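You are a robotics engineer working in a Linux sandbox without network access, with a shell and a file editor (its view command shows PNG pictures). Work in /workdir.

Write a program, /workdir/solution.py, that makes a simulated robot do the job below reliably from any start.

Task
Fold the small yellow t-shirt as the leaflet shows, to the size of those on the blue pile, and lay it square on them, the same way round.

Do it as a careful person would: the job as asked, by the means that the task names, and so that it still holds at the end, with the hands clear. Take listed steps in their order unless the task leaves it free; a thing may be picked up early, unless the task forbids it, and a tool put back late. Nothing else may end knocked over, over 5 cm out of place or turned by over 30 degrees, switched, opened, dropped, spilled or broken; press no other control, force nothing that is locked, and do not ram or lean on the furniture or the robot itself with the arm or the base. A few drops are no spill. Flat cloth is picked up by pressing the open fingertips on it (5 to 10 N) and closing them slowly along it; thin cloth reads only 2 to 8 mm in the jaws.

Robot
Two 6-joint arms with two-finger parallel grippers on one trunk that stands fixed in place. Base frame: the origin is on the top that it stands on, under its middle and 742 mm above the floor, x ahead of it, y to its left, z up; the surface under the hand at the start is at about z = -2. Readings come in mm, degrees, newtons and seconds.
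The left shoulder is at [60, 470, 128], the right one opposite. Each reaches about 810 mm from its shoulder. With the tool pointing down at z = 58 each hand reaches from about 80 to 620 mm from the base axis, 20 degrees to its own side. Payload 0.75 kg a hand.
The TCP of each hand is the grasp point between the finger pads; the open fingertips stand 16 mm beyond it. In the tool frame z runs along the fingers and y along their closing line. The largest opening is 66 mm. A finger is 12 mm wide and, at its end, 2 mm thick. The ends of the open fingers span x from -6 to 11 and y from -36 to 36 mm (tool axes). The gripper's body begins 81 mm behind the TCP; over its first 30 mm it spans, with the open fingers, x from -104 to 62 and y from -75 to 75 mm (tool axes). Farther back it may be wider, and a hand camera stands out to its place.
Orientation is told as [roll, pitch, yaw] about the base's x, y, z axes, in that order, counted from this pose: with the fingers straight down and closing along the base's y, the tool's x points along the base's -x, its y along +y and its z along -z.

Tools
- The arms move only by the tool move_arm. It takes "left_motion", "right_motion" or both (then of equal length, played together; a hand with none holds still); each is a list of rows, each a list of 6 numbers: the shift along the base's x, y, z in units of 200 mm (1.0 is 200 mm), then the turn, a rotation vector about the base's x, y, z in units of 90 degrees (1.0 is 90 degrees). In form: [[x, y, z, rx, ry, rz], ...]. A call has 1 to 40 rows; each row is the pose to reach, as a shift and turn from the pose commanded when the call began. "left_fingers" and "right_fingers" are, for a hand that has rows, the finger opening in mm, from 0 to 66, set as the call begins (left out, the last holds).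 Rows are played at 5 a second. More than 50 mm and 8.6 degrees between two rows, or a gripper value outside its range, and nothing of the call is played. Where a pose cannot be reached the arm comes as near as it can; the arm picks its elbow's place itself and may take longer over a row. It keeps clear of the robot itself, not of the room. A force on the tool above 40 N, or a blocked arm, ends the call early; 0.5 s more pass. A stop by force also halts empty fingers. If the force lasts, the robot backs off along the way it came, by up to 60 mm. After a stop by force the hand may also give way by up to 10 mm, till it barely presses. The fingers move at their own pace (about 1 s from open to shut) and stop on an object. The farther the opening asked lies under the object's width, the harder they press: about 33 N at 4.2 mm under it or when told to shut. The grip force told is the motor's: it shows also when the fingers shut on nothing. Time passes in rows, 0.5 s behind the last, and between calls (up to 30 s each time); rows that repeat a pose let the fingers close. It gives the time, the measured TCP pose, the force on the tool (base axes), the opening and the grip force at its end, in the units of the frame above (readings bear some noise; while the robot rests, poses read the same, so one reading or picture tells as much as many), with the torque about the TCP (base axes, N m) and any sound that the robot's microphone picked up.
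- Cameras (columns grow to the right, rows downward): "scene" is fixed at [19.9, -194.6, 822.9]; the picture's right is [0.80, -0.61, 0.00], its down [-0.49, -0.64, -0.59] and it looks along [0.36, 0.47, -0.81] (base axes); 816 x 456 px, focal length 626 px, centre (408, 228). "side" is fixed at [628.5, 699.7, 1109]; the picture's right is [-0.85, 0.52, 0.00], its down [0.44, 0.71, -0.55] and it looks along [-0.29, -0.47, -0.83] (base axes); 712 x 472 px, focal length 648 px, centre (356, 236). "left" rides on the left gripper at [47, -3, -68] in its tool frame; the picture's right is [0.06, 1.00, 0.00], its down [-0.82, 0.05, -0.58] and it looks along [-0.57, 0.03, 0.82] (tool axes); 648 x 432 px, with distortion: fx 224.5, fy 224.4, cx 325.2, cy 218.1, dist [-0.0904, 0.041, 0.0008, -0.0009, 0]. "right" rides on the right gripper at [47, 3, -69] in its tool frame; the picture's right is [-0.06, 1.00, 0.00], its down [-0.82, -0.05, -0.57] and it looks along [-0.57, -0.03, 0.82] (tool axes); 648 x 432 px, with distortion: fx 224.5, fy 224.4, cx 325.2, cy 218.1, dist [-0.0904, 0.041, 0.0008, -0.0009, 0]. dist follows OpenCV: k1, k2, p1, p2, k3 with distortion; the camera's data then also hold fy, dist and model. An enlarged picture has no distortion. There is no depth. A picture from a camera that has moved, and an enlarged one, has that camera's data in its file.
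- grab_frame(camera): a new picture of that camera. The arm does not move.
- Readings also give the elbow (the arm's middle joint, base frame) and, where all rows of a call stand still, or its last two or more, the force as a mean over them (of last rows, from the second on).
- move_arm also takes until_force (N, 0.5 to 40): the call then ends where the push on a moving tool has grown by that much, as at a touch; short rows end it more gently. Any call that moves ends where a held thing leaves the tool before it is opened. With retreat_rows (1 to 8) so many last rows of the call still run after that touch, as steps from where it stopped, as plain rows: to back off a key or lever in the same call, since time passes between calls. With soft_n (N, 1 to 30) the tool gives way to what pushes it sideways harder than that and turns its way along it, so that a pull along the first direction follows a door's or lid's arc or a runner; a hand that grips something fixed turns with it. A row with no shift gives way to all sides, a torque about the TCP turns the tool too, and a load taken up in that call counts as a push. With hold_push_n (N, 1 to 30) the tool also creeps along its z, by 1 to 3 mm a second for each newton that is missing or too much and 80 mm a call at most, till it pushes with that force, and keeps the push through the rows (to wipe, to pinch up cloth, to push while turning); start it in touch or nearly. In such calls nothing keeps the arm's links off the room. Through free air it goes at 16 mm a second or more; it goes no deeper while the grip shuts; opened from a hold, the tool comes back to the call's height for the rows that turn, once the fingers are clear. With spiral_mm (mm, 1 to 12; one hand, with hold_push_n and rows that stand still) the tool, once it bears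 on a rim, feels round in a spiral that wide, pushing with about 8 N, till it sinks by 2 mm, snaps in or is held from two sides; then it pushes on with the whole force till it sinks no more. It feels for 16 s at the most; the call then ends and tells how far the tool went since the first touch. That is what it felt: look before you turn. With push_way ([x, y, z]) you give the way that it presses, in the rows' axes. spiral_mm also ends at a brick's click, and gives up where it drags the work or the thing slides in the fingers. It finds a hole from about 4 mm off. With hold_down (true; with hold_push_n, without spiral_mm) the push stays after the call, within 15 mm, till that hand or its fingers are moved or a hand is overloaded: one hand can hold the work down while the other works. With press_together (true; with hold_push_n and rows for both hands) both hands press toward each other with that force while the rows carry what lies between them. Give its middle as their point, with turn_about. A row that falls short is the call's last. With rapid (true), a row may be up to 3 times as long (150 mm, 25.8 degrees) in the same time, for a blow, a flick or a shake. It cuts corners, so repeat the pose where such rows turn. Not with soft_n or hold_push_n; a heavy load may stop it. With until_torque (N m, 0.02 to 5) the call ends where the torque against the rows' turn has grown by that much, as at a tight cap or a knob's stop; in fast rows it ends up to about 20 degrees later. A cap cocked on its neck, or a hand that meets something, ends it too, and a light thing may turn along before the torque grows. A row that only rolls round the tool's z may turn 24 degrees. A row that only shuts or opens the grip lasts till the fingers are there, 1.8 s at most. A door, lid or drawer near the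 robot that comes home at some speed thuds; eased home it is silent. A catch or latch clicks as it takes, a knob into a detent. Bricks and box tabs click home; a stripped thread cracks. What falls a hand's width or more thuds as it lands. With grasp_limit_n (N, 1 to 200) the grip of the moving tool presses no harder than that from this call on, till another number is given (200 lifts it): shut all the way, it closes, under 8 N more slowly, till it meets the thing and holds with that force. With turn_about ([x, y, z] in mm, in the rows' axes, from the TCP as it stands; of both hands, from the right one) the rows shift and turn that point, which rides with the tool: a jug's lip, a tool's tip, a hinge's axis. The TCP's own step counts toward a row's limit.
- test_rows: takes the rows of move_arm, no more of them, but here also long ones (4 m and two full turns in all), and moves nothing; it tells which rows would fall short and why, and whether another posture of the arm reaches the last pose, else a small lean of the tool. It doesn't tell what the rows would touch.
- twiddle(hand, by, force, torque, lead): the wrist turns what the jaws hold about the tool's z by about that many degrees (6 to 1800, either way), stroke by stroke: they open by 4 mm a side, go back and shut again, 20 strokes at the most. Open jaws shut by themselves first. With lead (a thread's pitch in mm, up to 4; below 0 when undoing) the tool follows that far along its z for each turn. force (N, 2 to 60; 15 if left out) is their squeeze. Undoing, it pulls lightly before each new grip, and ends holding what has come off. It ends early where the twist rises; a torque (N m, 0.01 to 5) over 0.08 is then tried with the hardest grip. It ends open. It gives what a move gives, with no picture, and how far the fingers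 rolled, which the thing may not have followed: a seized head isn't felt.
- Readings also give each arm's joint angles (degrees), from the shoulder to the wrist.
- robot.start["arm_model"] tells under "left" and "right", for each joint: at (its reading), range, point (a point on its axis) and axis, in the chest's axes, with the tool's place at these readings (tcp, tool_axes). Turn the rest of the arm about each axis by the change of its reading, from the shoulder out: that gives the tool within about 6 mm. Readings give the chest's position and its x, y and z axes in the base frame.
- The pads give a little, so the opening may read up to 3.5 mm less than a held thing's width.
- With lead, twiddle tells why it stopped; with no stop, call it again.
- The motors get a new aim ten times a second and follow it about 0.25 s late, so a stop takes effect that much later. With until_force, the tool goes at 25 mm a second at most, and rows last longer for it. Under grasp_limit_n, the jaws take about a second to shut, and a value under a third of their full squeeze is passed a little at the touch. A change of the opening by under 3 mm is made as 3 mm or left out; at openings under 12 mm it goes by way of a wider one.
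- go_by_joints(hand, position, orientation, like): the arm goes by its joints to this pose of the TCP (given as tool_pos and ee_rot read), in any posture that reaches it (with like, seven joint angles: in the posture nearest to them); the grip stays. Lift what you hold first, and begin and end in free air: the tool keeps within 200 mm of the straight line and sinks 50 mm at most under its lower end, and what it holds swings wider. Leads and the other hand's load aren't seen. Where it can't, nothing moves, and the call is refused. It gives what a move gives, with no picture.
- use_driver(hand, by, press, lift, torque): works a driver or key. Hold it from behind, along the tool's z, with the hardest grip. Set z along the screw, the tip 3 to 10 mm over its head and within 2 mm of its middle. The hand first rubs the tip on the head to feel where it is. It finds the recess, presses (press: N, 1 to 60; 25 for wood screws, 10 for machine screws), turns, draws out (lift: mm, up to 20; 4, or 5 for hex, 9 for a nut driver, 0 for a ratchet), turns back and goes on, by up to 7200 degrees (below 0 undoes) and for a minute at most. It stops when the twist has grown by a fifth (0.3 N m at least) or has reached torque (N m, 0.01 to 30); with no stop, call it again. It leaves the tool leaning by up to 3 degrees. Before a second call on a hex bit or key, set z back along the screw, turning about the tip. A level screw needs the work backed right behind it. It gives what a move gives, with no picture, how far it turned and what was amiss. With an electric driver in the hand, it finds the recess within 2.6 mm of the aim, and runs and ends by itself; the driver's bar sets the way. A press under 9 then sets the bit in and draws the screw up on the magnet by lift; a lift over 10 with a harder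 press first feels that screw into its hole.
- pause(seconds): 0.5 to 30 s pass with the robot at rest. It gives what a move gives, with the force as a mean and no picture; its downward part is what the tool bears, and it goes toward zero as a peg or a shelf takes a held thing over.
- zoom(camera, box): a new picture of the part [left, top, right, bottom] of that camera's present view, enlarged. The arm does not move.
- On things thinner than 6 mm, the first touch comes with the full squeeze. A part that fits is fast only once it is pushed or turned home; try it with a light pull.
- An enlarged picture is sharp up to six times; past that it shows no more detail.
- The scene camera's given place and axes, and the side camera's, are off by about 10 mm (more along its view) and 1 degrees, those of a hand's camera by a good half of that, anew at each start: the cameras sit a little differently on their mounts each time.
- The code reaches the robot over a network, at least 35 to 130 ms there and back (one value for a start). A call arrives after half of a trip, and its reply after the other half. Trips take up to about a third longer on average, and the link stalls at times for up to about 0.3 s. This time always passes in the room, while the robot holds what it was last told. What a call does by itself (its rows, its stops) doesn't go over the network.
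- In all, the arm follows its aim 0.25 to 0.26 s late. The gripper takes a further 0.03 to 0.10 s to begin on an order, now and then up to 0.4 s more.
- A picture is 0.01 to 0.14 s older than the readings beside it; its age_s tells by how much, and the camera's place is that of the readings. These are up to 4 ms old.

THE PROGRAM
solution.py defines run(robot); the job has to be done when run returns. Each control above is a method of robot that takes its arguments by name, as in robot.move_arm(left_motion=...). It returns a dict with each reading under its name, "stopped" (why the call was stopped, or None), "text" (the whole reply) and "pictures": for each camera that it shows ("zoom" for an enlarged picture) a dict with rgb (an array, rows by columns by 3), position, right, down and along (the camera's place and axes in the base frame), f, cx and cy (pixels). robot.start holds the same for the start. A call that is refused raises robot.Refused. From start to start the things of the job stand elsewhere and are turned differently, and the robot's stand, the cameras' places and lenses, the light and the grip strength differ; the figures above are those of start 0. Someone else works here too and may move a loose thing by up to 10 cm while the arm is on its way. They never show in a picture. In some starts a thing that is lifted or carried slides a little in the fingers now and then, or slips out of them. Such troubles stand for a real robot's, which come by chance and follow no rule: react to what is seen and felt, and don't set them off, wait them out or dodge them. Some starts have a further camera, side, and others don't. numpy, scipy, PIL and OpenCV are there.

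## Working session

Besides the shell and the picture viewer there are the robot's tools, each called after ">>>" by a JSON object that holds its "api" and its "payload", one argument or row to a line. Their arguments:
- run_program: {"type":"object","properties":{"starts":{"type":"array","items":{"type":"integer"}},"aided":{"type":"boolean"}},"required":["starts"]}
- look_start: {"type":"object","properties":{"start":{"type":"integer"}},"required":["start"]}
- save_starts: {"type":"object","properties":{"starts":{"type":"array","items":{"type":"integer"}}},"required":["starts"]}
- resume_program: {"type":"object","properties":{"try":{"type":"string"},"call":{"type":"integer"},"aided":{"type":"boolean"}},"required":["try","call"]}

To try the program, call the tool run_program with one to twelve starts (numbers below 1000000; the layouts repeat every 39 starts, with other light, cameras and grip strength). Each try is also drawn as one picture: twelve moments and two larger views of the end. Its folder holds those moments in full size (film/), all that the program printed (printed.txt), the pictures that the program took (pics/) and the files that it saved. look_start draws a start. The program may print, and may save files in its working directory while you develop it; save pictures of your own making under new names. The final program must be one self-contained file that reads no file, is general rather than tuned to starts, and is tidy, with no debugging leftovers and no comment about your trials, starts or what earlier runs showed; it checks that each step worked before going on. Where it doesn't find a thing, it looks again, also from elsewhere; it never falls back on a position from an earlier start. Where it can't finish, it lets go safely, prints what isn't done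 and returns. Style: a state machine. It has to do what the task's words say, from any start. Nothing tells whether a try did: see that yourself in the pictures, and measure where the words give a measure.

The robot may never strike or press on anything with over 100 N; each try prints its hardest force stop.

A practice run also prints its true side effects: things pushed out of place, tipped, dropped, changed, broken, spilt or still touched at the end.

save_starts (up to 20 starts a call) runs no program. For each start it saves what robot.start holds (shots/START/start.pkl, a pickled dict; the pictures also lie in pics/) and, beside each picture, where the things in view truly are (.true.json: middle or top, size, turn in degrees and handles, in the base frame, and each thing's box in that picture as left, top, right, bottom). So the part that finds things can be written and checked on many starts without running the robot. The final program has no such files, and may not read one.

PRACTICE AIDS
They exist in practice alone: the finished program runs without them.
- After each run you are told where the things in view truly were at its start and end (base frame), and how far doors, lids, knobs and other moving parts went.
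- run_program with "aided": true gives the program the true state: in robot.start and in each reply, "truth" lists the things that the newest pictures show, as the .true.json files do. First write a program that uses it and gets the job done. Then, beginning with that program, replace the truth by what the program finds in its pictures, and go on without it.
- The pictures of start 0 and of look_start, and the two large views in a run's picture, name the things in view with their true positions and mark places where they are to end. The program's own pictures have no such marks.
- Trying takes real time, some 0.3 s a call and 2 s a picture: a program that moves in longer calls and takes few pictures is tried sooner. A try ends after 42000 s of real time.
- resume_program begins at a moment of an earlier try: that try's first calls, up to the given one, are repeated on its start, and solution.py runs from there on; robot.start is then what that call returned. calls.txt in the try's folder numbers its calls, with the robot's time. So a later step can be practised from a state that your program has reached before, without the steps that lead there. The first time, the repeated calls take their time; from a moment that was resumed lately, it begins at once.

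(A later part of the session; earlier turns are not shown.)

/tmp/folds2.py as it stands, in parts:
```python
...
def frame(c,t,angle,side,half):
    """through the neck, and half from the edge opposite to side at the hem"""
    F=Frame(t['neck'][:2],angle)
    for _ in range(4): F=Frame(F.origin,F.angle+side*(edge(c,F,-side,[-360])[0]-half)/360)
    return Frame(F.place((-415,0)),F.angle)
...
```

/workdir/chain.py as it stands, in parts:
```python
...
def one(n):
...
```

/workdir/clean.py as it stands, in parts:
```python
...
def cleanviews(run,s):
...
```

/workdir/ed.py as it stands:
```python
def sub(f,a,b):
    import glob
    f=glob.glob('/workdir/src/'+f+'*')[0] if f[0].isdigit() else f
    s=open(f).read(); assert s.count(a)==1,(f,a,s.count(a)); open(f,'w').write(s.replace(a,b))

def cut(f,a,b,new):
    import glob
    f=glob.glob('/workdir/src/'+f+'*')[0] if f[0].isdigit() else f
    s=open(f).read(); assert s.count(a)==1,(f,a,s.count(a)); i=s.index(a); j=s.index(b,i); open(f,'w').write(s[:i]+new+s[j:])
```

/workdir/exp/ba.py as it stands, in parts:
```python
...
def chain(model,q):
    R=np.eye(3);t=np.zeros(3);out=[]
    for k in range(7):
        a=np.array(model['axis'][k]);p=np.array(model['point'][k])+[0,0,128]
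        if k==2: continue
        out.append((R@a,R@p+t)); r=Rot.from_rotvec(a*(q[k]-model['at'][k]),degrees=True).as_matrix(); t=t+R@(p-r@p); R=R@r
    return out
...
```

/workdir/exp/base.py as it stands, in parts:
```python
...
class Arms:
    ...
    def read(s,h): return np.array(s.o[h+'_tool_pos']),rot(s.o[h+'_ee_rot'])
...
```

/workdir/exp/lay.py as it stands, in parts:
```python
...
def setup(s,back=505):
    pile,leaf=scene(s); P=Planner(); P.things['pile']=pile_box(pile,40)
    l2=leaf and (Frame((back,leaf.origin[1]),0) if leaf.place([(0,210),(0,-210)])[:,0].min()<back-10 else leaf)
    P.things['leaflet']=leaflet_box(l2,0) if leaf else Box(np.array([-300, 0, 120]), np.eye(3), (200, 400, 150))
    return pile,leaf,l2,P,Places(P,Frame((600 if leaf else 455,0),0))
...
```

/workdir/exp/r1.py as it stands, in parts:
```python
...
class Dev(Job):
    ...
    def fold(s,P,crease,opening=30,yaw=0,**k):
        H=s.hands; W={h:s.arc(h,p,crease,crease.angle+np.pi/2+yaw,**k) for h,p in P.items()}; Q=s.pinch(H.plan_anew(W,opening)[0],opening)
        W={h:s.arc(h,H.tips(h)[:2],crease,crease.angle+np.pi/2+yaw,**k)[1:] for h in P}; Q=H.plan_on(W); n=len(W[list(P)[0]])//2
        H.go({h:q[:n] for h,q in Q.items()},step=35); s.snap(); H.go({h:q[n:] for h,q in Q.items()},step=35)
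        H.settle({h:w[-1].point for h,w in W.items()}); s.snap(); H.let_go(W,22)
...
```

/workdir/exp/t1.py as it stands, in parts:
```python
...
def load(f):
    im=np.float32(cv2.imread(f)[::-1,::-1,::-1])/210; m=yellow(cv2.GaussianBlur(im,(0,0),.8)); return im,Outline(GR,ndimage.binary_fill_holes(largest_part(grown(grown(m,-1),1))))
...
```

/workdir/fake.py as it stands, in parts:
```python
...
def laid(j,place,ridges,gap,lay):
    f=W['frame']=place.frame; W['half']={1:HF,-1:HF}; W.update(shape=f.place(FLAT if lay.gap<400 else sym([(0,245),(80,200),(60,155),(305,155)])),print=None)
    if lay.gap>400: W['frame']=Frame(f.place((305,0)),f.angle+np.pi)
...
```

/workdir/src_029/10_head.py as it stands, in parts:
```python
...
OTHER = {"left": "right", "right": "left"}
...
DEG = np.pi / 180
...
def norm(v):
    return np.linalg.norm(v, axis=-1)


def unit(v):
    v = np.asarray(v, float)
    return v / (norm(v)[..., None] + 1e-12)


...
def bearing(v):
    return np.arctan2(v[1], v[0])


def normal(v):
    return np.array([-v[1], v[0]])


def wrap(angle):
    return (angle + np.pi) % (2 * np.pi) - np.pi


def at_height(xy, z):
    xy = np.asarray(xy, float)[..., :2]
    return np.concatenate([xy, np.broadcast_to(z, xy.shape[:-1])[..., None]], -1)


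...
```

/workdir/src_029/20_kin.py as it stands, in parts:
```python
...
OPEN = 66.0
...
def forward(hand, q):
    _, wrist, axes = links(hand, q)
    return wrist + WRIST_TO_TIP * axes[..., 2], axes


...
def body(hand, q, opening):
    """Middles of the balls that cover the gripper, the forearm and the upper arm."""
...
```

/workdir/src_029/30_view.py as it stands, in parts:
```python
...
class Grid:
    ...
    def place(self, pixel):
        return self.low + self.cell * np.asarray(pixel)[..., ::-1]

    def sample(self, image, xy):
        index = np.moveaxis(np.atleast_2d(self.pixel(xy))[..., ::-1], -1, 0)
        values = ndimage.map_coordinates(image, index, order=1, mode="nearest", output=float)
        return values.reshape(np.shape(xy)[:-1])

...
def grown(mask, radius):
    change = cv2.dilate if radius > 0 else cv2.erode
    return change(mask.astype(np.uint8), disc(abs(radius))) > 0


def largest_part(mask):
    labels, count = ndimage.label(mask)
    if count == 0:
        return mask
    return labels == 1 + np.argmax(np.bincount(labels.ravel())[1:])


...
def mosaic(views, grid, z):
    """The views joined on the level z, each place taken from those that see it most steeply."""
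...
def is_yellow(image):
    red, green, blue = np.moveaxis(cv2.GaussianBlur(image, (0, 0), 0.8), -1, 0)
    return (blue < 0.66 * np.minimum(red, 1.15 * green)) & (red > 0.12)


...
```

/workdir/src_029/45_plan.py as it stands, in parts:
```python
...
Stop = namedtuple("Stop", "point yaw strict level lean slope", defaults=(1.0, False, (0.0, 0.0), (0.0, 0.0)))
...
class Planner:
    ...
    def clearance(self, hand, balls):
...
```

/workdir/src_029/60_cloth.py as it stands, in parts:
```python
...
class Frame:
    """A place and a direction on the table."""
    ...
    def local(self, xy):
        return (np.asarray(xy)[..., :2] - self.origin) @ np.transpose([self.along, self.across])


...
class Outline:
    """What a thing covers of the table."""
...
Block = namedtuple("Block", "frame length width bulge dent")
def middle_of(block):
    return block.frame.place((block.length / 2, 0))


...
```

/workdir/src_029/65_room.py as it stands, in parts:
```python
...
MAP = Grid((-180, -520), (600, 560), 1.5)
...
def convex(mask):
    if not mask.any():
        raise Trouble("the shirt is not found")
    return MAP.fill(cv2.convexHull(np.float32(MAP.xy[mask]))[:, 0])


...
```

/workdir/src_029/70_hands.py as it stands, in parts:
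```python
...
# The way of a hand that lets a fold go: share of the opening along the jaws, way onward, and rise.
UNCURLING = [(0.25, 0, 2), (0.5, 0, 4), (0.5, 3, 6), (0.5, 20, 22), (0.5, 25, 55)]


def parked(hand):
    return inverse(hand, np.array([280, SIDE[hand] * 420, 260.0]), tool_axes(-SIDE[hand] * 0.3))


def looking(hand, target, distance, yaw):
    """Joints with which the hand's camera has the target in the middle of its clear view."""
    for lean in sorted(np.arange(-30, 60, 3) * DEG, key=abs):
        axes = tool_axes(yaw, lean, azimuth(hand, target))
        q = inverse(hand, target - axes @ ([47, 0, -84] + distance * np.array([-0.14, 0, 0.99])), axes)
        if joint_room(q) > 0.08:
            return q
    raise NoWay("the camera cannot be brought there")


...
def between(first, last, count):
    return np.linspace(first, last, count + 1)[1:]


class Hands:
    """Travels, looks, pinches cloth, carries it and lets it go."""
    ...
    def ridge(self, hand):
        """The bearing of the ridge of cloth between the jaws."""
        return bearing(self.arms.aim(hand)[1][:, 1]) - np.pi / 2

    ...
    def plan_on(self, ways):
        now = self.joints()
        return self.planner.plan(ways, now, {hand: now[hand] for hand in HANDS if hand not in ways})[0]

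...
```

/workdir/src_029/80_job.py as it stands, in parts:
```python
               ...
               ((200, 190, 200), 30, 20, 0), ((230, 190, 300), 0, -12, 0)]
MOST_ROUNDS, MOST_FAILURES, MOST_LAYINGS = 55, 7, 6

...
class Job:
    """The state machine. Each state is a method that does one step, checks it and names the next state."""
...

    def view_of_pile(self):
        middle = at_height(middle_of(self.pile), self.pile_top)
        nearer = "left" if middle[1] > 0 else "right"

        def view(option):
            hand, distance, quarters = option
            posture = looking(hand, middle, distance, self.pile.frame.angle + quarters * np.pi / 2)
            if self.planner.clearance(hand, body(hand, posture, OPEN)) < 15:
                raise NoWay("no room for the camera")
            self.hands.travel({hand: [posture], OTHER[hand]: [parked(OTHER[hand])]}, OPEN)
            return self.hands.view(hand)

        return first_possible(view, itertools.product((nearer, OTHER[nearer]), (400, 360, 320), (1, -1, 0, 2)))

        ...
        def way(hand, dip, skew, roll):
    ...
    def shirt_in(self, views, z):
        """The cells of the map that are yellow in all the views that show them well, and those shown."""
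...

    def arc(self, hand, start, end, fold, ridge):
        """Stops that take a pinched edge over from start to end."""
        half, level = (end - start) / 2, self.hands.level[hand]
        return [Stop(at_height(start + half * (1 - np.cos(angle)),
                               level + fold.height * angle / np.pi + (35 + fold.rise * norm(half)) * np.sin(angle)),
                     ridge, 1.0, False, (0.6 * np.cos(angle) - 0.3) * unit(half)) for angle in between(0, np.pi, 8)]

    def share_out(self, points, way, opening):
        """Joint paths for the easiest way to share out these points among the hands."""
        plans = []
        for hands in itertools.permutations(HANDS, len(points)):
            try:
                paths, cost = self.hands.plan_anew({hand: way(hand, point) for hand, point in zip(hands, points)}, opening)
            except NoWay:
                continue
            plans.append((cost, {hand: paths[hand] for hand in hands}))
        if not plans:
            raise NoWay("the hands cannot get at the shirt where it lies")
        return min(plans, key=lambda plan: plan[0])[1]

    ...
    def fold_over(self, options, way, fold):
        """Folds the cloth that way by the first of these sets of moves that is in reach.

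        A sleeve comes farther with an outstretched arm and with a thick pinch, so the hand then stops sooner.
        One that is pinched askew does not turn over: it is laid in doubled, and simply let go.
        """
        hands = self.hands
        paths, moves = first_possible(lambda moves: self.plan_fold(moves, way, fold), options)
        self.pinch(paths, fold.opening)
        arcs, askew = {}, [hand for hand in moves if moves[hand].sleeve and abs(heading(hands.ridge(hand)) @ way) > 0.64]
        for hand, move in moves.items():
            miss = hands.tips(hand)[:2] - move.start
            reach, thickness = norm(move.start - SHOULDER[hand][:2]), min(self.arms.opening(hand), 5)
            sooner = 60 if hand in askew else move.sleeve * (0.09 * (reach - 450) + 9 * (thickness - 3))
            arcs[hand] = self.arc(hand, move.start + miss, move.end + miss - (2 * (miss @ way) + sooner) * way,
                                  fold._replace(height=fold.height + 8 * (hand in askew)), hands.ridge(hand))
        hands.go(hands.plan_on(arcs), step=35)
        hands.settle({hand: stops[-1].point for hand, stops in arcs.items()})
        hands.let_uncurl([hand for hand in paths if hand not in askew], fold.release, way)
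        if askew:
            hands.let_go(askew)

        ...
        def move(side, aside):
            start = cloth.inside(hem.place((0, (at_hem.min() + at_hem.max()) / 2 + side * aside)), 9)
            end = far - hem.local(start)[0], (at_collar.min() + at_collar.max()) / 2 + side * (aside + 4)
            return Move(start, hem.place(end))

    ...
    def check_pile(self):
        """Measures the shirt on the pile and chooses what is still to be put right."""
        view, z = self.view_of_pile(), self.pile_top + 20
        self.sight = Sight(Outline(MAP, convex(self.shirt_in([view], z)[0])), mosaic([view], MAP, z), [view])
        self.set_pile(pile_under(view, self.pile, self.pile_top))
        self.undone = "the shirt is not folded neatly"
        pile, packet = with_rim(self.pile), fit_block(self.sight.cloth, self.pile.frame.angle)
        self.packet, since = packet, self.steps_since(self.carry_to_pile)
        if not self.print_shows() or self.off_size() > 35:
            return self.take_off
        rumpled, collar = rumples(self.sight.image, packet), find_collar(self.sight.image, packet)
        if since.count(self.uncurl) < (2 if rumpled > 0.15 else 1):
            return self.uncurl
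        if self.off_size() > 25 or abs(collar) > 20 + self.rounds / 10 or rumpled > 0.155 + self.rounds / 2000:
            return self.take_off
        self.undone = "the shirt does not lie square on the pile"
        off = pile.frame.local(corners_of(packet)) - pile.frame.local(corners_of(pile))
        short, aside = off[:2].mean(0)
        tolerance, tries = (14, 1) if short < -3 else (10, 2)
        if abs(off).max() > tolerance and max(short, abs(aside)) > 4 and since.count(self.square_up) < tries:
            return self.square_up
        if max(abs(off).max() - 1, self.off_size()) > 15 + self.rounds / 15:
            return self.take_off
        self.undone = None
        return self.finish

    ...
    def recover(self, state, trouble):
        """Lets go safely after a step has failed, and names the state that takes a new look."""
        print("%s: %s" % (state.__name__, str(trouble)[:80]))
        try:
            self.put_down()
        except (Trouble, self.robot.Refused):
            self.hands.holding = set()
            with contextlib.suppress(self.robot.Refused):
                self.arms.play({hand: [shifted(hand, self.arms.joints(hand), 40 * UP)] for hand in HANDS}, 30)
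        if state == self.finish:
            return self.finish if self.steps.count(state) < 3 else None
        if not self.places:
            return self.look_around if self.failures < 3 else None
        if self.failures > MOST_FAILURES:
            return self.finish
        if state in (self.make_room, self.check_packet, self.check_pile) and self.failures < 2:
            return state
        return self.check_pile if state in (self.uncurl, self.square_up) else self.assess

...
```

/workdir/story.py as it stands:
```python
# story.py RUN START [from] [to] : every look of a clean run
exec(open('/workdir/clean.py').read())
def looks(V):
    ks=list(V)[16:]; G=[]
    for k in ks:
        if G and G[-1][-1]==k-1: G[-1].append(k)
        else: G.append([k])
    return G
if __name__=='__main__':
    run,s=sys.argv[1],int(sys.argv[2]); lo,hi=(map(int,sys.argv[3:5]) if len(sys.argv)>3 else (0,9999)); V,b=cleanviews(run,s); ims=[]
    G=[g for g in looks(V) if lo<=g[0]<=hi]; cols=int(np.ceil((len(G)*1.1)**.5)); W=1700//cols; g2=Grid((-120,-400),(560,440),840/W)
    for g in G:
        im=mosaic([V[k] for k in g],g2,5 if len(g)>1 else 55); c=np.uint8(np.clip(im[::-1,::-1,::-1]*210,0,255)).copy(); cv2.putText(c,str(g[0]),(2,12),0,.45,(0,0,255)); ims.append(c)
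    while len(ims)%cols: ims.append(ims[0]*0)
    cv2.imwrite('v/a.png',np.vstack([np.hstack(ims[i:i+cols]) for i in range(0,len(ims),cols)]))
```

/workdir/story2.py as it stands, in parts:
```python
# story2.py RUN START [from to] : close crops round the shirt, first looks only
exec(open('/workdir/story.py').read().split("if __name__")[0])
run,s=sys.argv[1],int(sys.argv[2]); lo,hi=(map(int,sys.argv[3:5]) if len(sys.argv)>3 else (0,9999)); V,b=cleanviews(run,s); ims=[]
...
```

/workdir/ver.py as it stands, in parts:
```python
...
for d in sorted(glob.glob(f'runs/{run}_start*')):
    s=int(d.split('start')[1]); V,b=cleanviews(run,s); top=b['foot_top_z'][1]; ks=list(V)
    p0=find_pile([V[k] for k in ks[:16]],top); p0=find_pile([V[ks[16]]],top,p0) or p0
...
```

View /workdir/v/b.png

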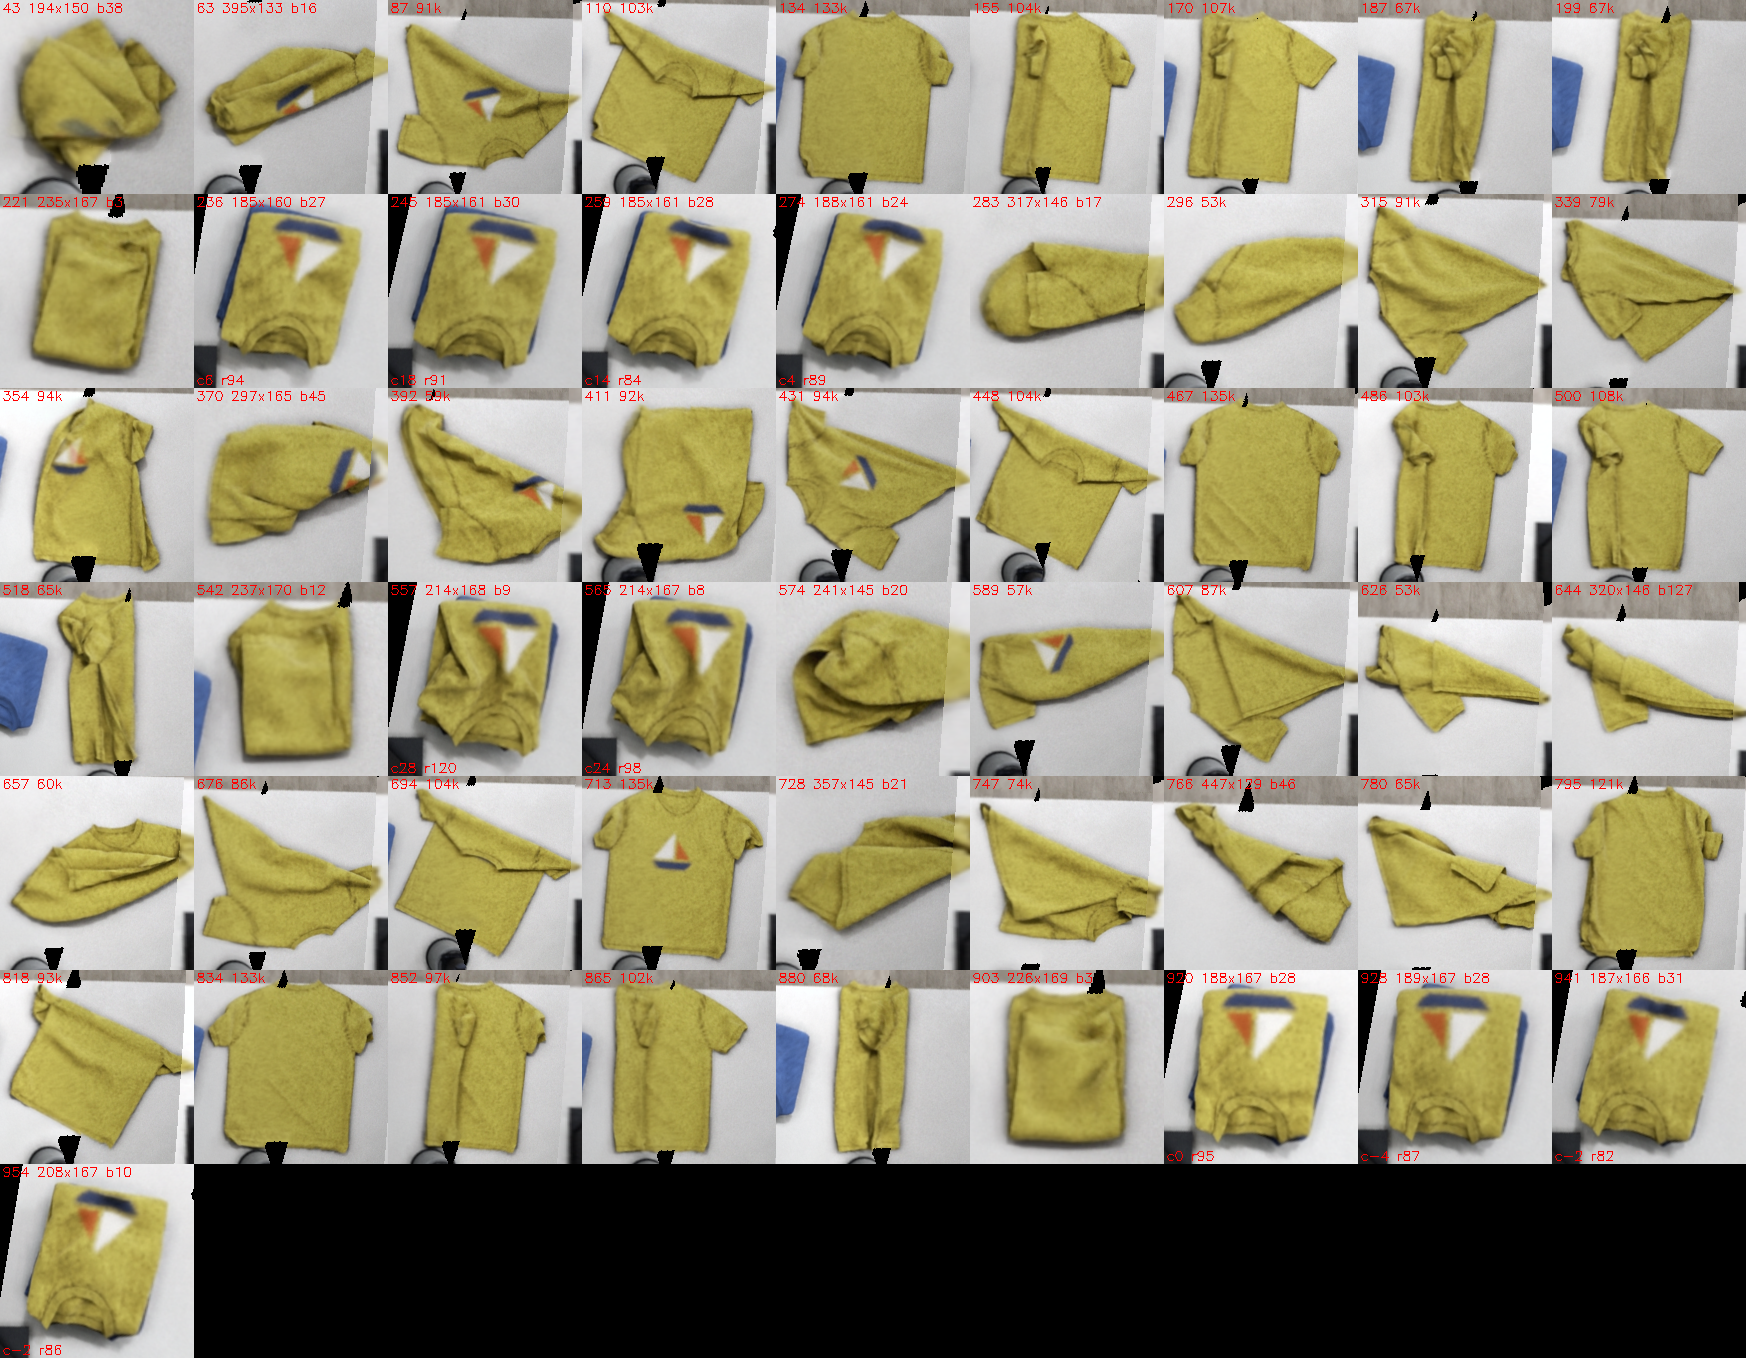

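View /workdir/v/c.png

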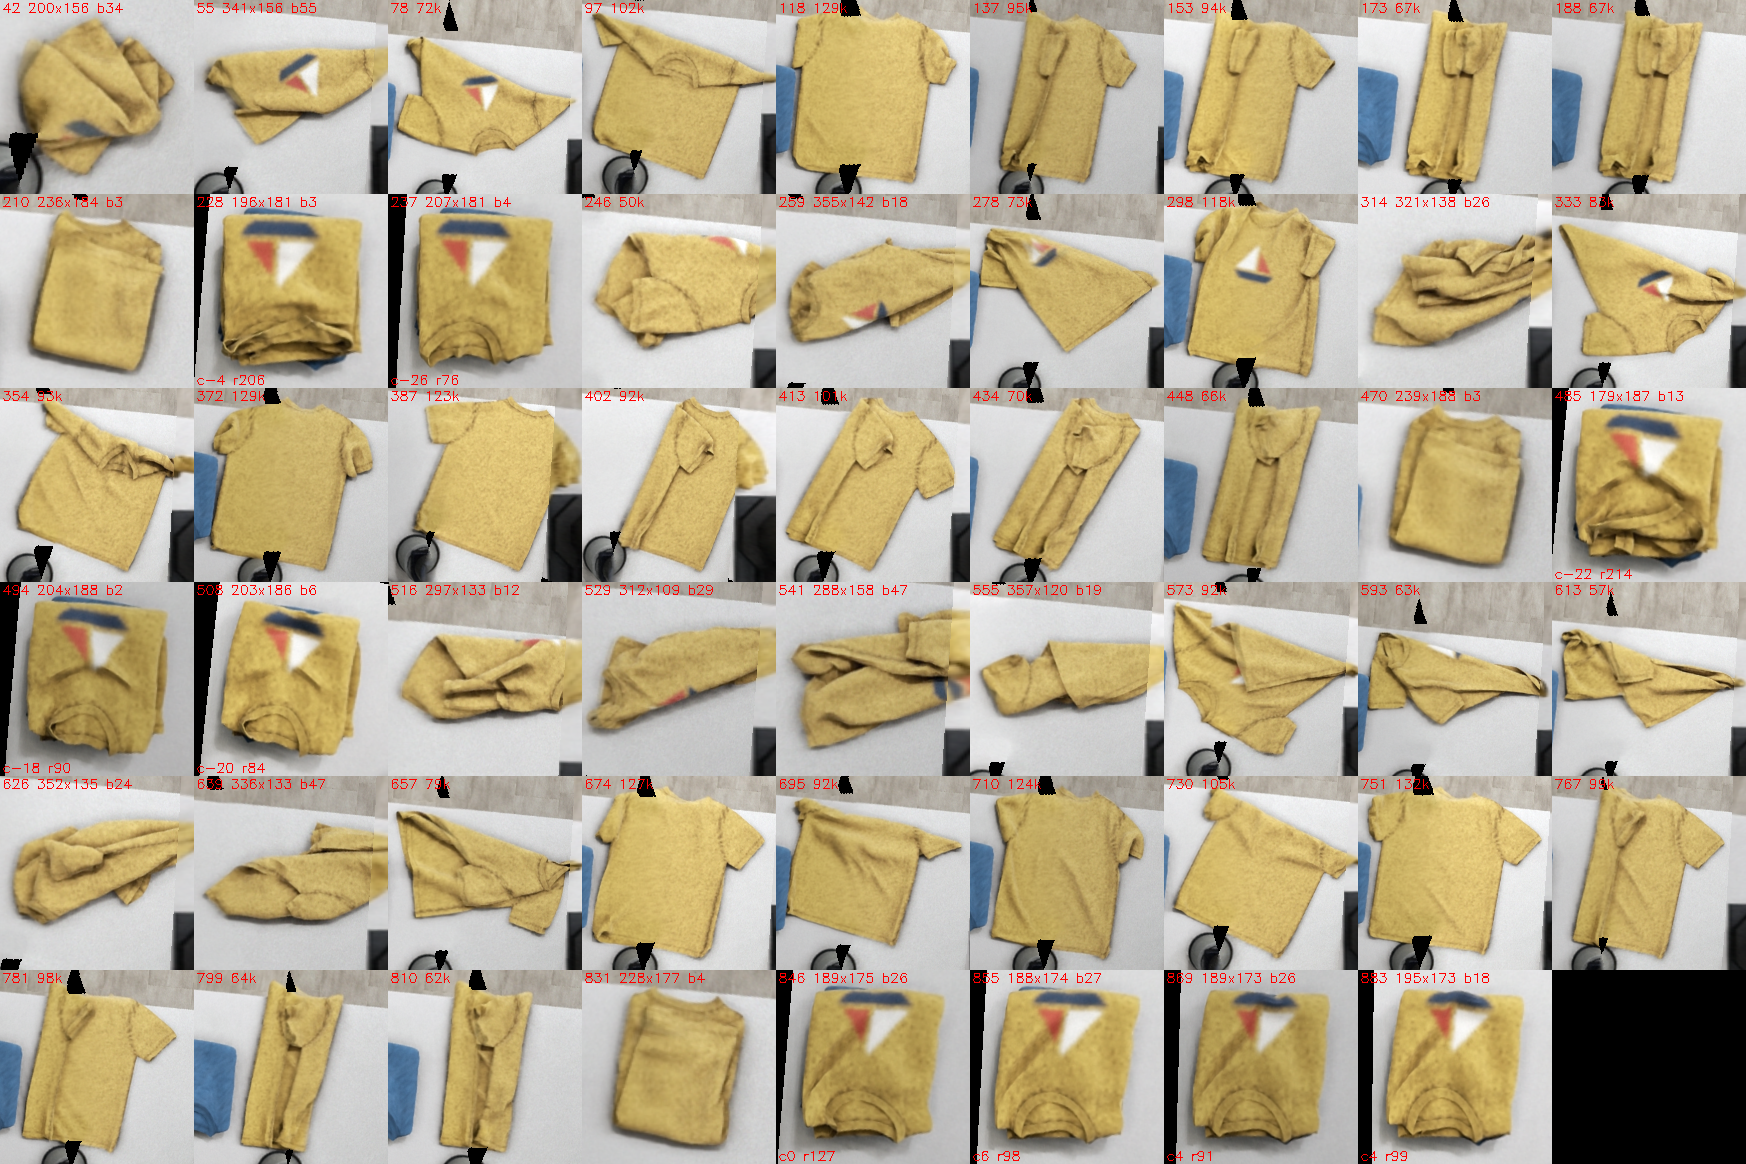

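View /workdir/v/a.png

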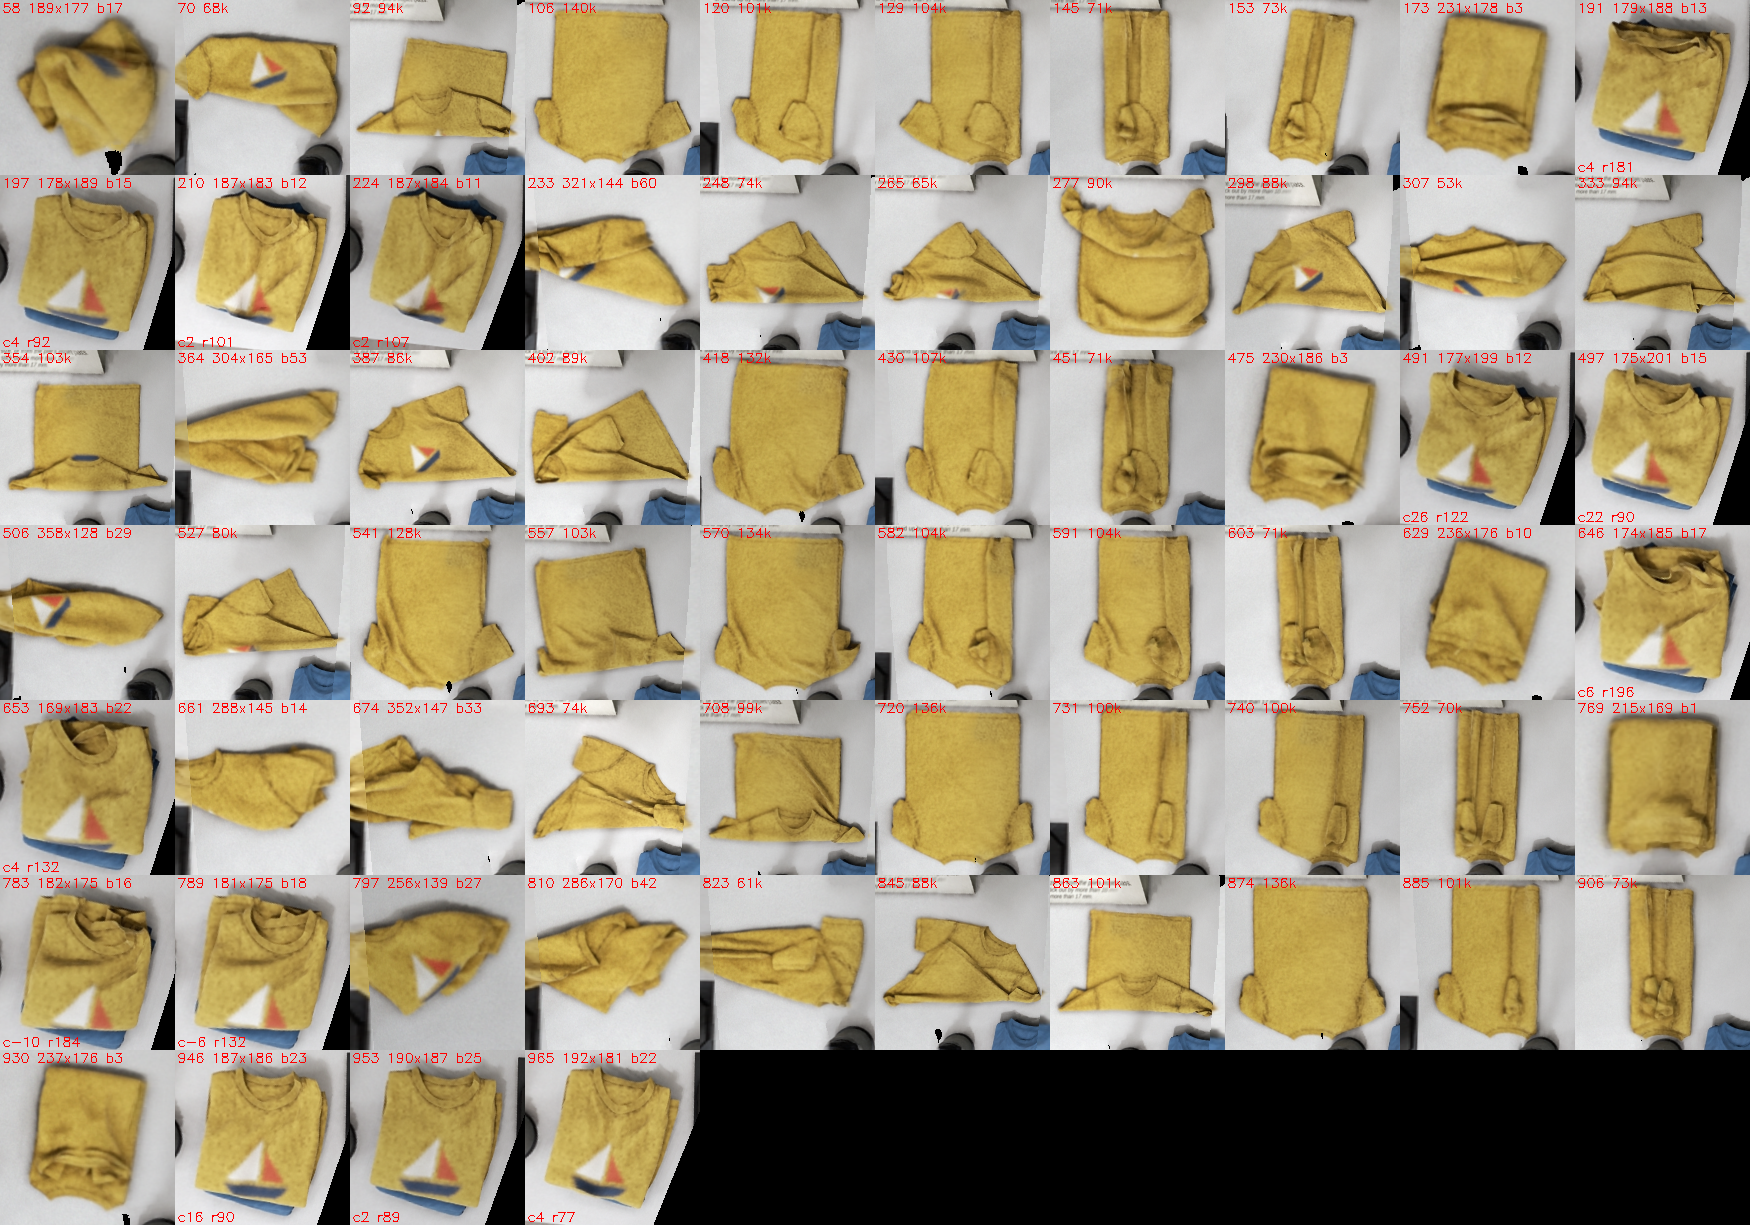

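```bash
cd /workdir && diff -r src src_029 && cat > /tmp/q24.py <<'EOF'
import sys; sys.argv=sys.argv[:1]
exec(open('/workdir/chain.py').read())
for n in range(39):
    pile,leaf,l2,P,room=setup(n,500); m=at_height(middle_of(pile),35); near='left' if m[1]>0 else 'right'; out=[]
    for hand in (near,OTHER[near]):
      for qd in (1,-1,0,2):
        for dist in (400,360,320):
            try: q=looking(hand,m,dist,pile.frame.angle+qd*np.pi/2)
            except NoWay: continue
            if P.clearance(hand,body(hand,q,OPEN))<15: continue
            p,A=forward(hand,q); out.append('%s%d/%d(%d,%d)'%(hand[0],qd,dist/10,*(pile.frame.local(p+A@[47,0,-84])-[pile.length/2,0]))); break
    print(n,*out)
EOF
python3 /tmp/q24.py
```

```text
0 r1/40(-9,-74) r-1/40(-9,37) r0/40(-65,-18) r2/40(46,-18) l1/40(-55,100) l-1/40(-52,203) l0/40(-109,150) l2/40(1,153)
1 r1/36(5,-32) r0/36(-45,17) r2/40(61,19) l-1/40(0,246) l0/40(-55,198) l2/40(56,197)
2 l1/40(0,-55) l-1/40(0,56) l0/40(-56,0) l2/40(56,0) r-1/40(13,229) r0/40(-40,197) r2/40(71,196)
3 r1/40(-32,-81) r-1/40(-32,29) r0/40(-88,-25) r2/40(23,-26) l-1/40(-24,210) l0/40(-84,176) l2/40(27,178)
4 r1/40(0,-55) r-1/40(0,56) r0/40(-55,0) r2/40(56,0) l-1/40(5,229) l0/40(-50,179) l2/40(61,179)
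5 r1/40(0,-56) r-1/40(0,56) r0/40(-56,0) r2/40(56,0)
6 r1/40(0,-56) r-1/40(0,55) r0/40(-55,0) r2/40(56,0) l1/40(-87,150) l-1/40(-74,231) l0/40(-139,195) l2/40(-29,201)
7 r1/40(0,-56) r-1/40(0,56) r0/40(-56,0) r2/40(56,0) l-1/40(28,209) l0/40(-23,177) l2/40(88,175)
8 r1/40(-15,-69) r-1/40(-30,28) r0/40(-71,-13) r2/40(24,-27) l-1/40(-12,211) l0/40(-68,160) l2/40(43,160)
9 l1/40(0,-55) l0/40(-55,0) l2/40(56,0) r1/40(107,94) r-1/40(101,198) r0/40(50,149) r2/40(158,143)
10 r1/40(0,-56) r0/40(-56,0) r2/40(56,0) l-1/40(-28,227) l0/40(-85,176)
11 r1/40(0,-56) r-1/40(0,56) r0/40(-55,0) r2/40(56,0) l-1/40(-4,262) l0/40(-61,215) l2/40(50,215)
12 r1/40(0,-55) r-1/40(0,55) r0/40(-56,0) r2/40(56,0) l-1/40(-32,226) l0/40(-89,175) l2/40(18,195)
13 r1/40(0,-56) r-1/40(0,56) r0/40(-55,0) r2/40(56,0) l1/40(-63,139) l-1/40(-53,221) l0/40(-110,169) l2/40(-5,190)
14 r1/40(0,-55) r0/40(-55,0) r2/40(56,0) l1/40(-94,147) l-1/40(-80,229) l0/40(-137,176) l2/40(-36,199)
15 r1/40(0,-56) r0/40(-58,-20) r2/40(53,-20) l1/40(-150,80) l-1/40(-129,174) l0/40(-185,117) l2/40(-94,137)
16 l1/40(0,-55) l-1/40(0,56) l0/40(-56,0) l2/40(55,0) r1/40(-71,136) r-1/40(-66,235) r0/40(-123,183) r2/40(-13,188)
17 l1/36(-3,-31) l0/40(-56,0) l2/40(56,0) r-1/40(10,246) r0/40(-45,198) r2/40(66,197)
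18 r1/40(0,-56) r-1/40(0,56) r0/40(-55,0) r2/40(55,0) l-1/40(52,239) l0/40(0,192) l2/40(110,188)
19 r1/40(0,-56) r-1/40(0,55) r0/40(-56,0) r2/40(55,0) l1/36(-58,142) l-1/40(-60,254) l0/40(-118,203) l2/40(-7,208)
20 r1/40(0,-55) r0/40(-56,0) r2/40(56,0) l1/40(-85,151) l-1/40(-72,232) l0/40(-130,180) l2/40(-27,202)
21 r1/40(0,-56) r-1/40(0,56) r0/40(-56,0) r2/40(55,0) l1/40(-94,147) l-1/40(-87,244) l0/40(-145,192) l2/40(-36,199)
22 r1/40(0,-56) r0/40(-55,0) r2/40(55,0) l1/40(-143,114) l-1/40(-123,203) l0/40(-180,147) l2/40(-86,169)
23 r1/36(-2,-31) r0/40(-56,0) r2/40(56,0) l1/40(-79,133) l-1/40(-73,232) l0/40(-131,179) l2/40(-21,185)Traceback (most recent call last):
  File "/tmp/q24.py", line 4, in <module>
    pile,leaf,l2,P,room=setup(n,500); m=at_height(middle_of(pile),35); near='left' if m[1]>0 else 'right'; out=[]
                        ~~~~~^^^^^^^
  File "<string>", line 8, in setup
  File "/workdir/src/65_room.py", line 135, in pile_box
    return Box(at_height(middle_of(pile), top - 50), spin(2, pile.frame.angle), (pile.length / 2 + 3, pile.width / 2 + 5, 50))
                         ~~~~~~~~~^^^^^^
  File "/workdir/src/60_cloth.py", line 122, in middle_of
    return block.frame.place((block.length / 2, 0))
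           ^^^^^^^^^^^
AttributeError: 'NoneType' object has no attribute 'frame'
```

```bash
cd /workdir && cat > /tmp/e3.py <<'EOF'
from ed import sub, cut
sub('60','def fit_block(outline, angle):','''def sticking_out(outline, block):
    """How far anything reaches beyond the straight lines along a folded shirt's sides."""
    u, v = block.frame.local(outline.rim).T
    beyond = []
    for side in (1, -1):
        edge = (u > 15) & (u < block.length - 30) & (side * v > 68)
        if edge.sum() >= 10:
            slope, level = theilslopes(side * v[edge], u[edge], method="joint")[:2]
            beyond.append((side * v - slope * u - level)[edge].max())
    return max(beyond, default=np.inf)


def fit_block(outline, angle):''')
EOF
PYTHONPATH=. python3 /tmp/e3.py
cat > /tmp/q25.py <<'EOF'
exec(open('/workdir/story.py').read().split("if __name__")[0])
R=[]; L=[(n+w[0],np.float32(im),Block(Frame(b[0],b[1]),*b[2:])) for n,w,im,b,nk,top in pickle.load(open('/tmp/laid.pkl','rb')) if w[0]=='f']
for s,ns in {1645:[227,229,230,235,236,253,254],1646:[1414],1638:[-1],1641:[-1],1643:[965],1647:[1442],1644:[-1],1637:[-1]}.items():
    V,b=cleanviews('029',s)
    for n in ns:
        if n<0: n=[g[0] for g in looks(V) if len(g)==1][-1]
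        z=b['foot_top_z'][1]+20
        try: L.append(('%d/%d'%(s,n),mosaic([V[n]],MAP,z),fit_block(Outline(MAP,convex(Job.shirt_in(_J,[V[n]],z)[0])),np.radians(b['yaw']+90))))
        except Trouble: pass
for name,im,blk in L:
    m=grown(ndimage.binary_fill_holes(grown(largest_part(grown(is_yellow(im),-1)),7)),-6); f=sticking_out(Outline(MAP,m),blk)
    uu,vv=np.meshgrid(np.arange(15,-235,-1.3),np.arange(125,-125,-1.3),indexing='ij'); P=blk.frame.place(np.stack([uu+blk.length,vv],-1))
    c=np.stack([MAP.sample(im[...,k],P) for k in (2,1,0)],-1); c=np.uint8(np.clip(c/np.median(c[...,2])*190,0,255)).copy()
    cv2.putText(c,'%.1f'%f,(70,95),0,.6,(255,0,0)); cv2.putText(c,name,(2,10),0,.4,(0,0,255)); R.append((f,c))
R.sort(key=lambda r:-r[0]); ims=[r[1] for r in R[:32]]; print(np.array([r[0] for r in R]))
cv2.imwrite('v/a.png',np.vstack([np.hstack(ims[i:i+8]) for i in range(0,32,8)]))
EOF
python3 /tmp/q25.py
```

```text
[15.3 14.  12.4 11.8  9.   8.1  7.8  7.2  6.5  5.3  5.1  5.1  4.9  4.5  4.1  4.   4.   3.8  3.7  3.7  3.5  3.4  3.3  3.3  3.2  3.   2.9  2.9  2.8  2.8  2.7  2.6  2.5  2.4  2.3  2.2  2.   2.   2.   1.9  1.8  1.8  1.3]
```

View /workdir/v/a.png

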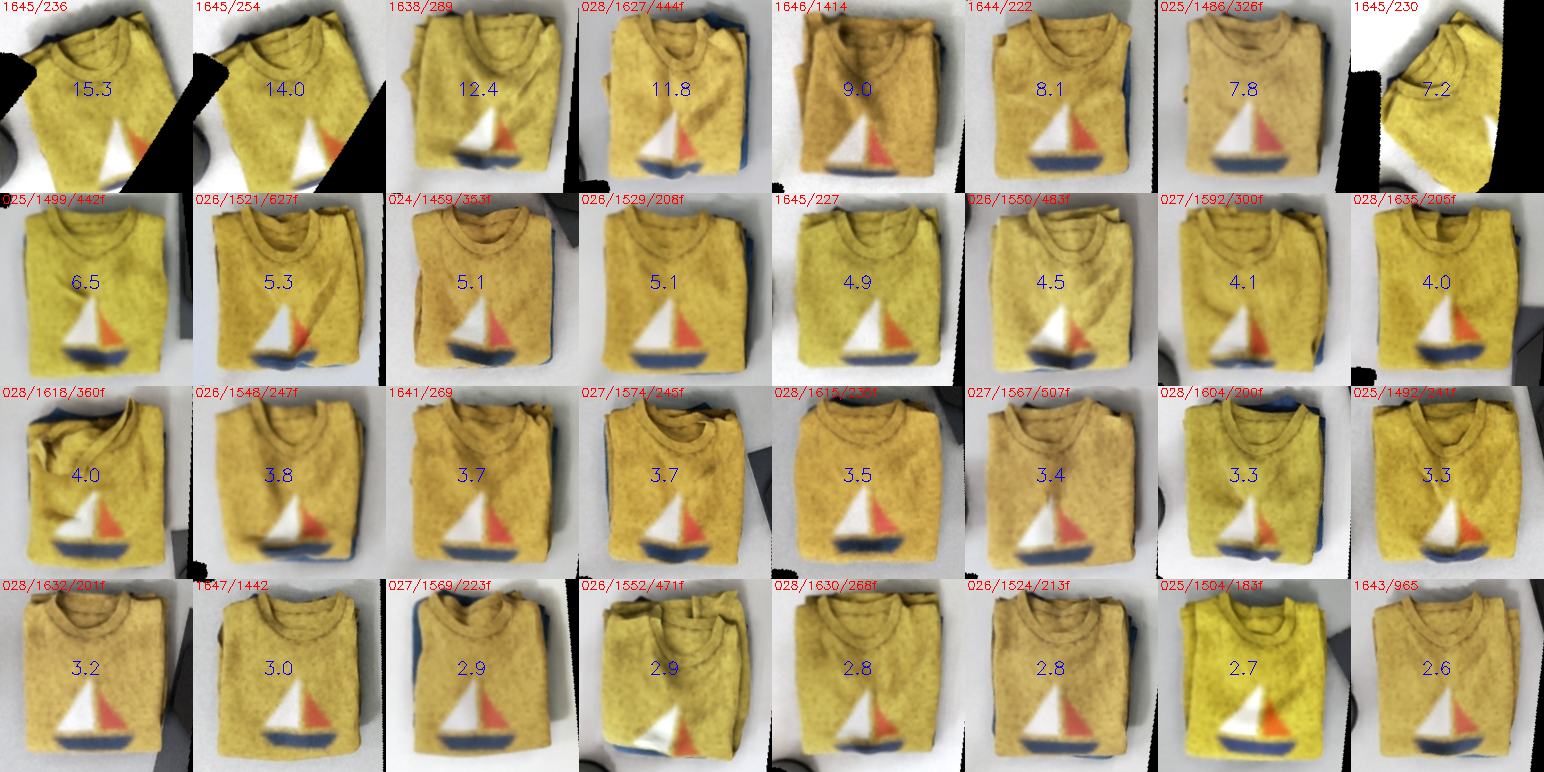

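```bash
cd /workdir && cat > /tmp/e4.py <<'EOF'
from ed import sub, cut
sub('70','''def parked(hand):''','''def parked(hand):''')
sub('70','''(0.5, 25, 55)]
''','''(0.5, 25, 55)]
CAMERA = np.array([47, 0, -84])
''')
sub('70','([47, 0, -84] + distance','(CAMERA + distance')
sub('80','''    def view_of_pile(self):
''','''    def view_of_pile(self, side=0):
        """A picture from above, with the camera toward this side of the pile if one is named."""
''')
sub('80','''            if self.planner.clearance(hand, body(hand, posture, OPEN)) < 15:
''','''            point, axes = forward(hand, posture)
            if (self.planner.clearance(hand, body(hand, posture, OPEN)) < 15
                    or side * self.pile.frame.local(point + axes @ CAMERA)[1] < 45 * abs(side)):
''')
sub('80','''            return self.take_off
        self.undone = None
        return self.finish
''','''            return self.take_off
        return self.check_edges

    def check_edges(self):
        """Looks from the other side too, since what hangs down over the pile's far edge is hidden."""
        self.undone = "a part of the shirt sticks out"
        first = self.sight.views[0]
        for view in (first, self.view_of_pile(-np.sign(self.pile.frame.local(first.position)[1]))):
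            shirt = Outline(MAP, self.shirt_in([view], self.pile_top + 20)[0])
            if sticking_out(shirt, self.packet) > 10 + self.rounds / 15:
                return self.take_off
        self.undone = None
        return self.finish
''')
sub('80','''(self.make_room, self.check_packet, self.check_pile) and''','''(self.make_room, self.check_packet, self.check_pile, self.check_edges) and''')
cut('80','    def arc(self','    def share_out','''    def arc(self, hand, start, end, fold, ridge, twist=0.0):
        """Stops that take a pinched edge over from start to end, twisting it by so much on the way."""
        half, level = (end - start) / 2, self.hands.level[hand]
        return [Stop(at_height(start + half * (1 - np.cos(angle)),
                               level + fold.height * angle / np.pi + (35 + fold.rise * norm(half)) * np.sin(angle)),
                     ridge + twist * (1 - np.cos(angle)) / 2, 1.0 + 2 * abs(twist), False,
                     (0.6 * np.cos(angle) - 0.3) * unit(half)) for angle in between(0, np.pi, 8)]

''')
sub('80','''        One that is pinched askew does not turn over: it is laid in doubled, and simply let go.
''','''        One that is pinched askew does not turn over: it is laid in with its end turned toward the hem.
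''')
cut('80','''            sooner = 60 if hand in askew''','''        hands.go(hands.plan_on(arcs)''','''            sooner = 30 if hand in askew else move.sleeve * (0.09 * (reach - 450) + 9 * (thickness - 3))
            start, end = move.start + miss, move.end + miss - (2 * (miss @ way) + sooner) * way
            if hand in askew:
                arcs[hand] = self.arc(hand, start, end - 23 * self.hem.along, fold._replace(height=26), hands.ridge(hand),
                                      65 * DEG * (normal(way) @ self.hem.along))
            else:
                arcs[hand] = self.arc(hand, start, end, fold, hands.ridge(hand))
''')
sub('80','= 55, 7, 6','= 64, 7, 7')
EOF
PYTHONPATH=. python3 /tmp/e4.py
cat > /tmp/q26.py <<'EOF'
import sys; A=sys.argv[1:]; sys.argv=sys.argv[:1]
exec(open('/workdir/chain.py').read())
og=Hands.go
def go(s,paths,*a,**k):
    if k.get('step')==35 and len(j.folded)<2:
        for h,p in paths.items():
            P,X=forward(h,np.array(p)); L=j.f.local(P)
            if L[0,0]>200 and abs(wrap(2*(s.ridge(h)-j.f.angle)))>1.3: j.out+='\n    %s %s end %s lean %d step %.2f '%(h,np.int_([wrap(2*(bearing(x[:,1])-j.f.angle-np.pi/2))/2/DEG for x in X]),np.int_(L[-1]),np.arccos(-X[-1][2,2])/DEG,abs(np.diff(p,axis=0)).max())
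    return og(s,paths,*a,**k)
Hands.go=go
for n in A: one(int(n))
EOF
(python3 /tmp/q26.py 0 8 9 1 31 & python3 /tmp/q26.py 7 34 37 4 29; wait)
```

```text
0 8s 4.5 r0,l0 >(467 155 196) r75,l0
    right [72 65 54 42 30 19 12 10] end [309 -33] lean 38 step 0.39  >(426 163 175) r89,l89 >(501 136 175)
7 8s 2.2 r14,l0 >(459 159 197) r59,l0
    right [57 50 39 27 15  4 -2 -5] end [308 -32] lean 35 step 0.38  >(438 178 181) r75,l-89 >(507 181 182)
8 8s 3.6 r0,l0 >(464 177 202) r59,l0
    right [57 50 39 27 14  4 -2 -5] end [309 -33] lean 35 step 0.38  >(426 193 183) r-89,l-89 >(515 198 183)
34 9s 1.8 l0,r0 >(62 -30 -20) r0,l59 >(72 -44 -15) l75,r-89 >(6 -19 -9)
9 7s 1.8 r29,l-14 >(69 -35 -23) r0,l60 l75,r-89 >(7 54 -24)
37 8s 0.7 r45,l0
    right [-87  69  65  77  89 -79 -72 -70] end [302   9] lean 32 step 0.50  >(89 28 -21) r0,l-14 >(62 -19 -15) l-89,r-89 >(21 4 -13)
1 9s 0.4 r-15,l0 >(488 -8 181) r59,l0
    right [57 50 39 27 14  4 -2 -5] end [302 -17] lean 35 step 0.39  >(464 86 166) r-89,l75 >(514 86 167)
4 8s 1.1 r29,l0 >(496 31 182) r74,l0
    right [72 65 54 42 30 19 12  9] end [302 -17] lean 35 step 0.40  >(452 101 170) r-89,l-89 >(510 102 172)
29 7s 0.8 l0,r-15 >(68 -20 -10) r0,l45 l-89,r-89 >(13 -12 -9)
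31 8s 5.3 r29,l0 >(451 198 201) r59,l0
    right [57 50 39 27 15  4 -2 -5] end [314 -47] lean 35 step 0.39  >(413 203 183) r89,l89 >(505 196 185)
```

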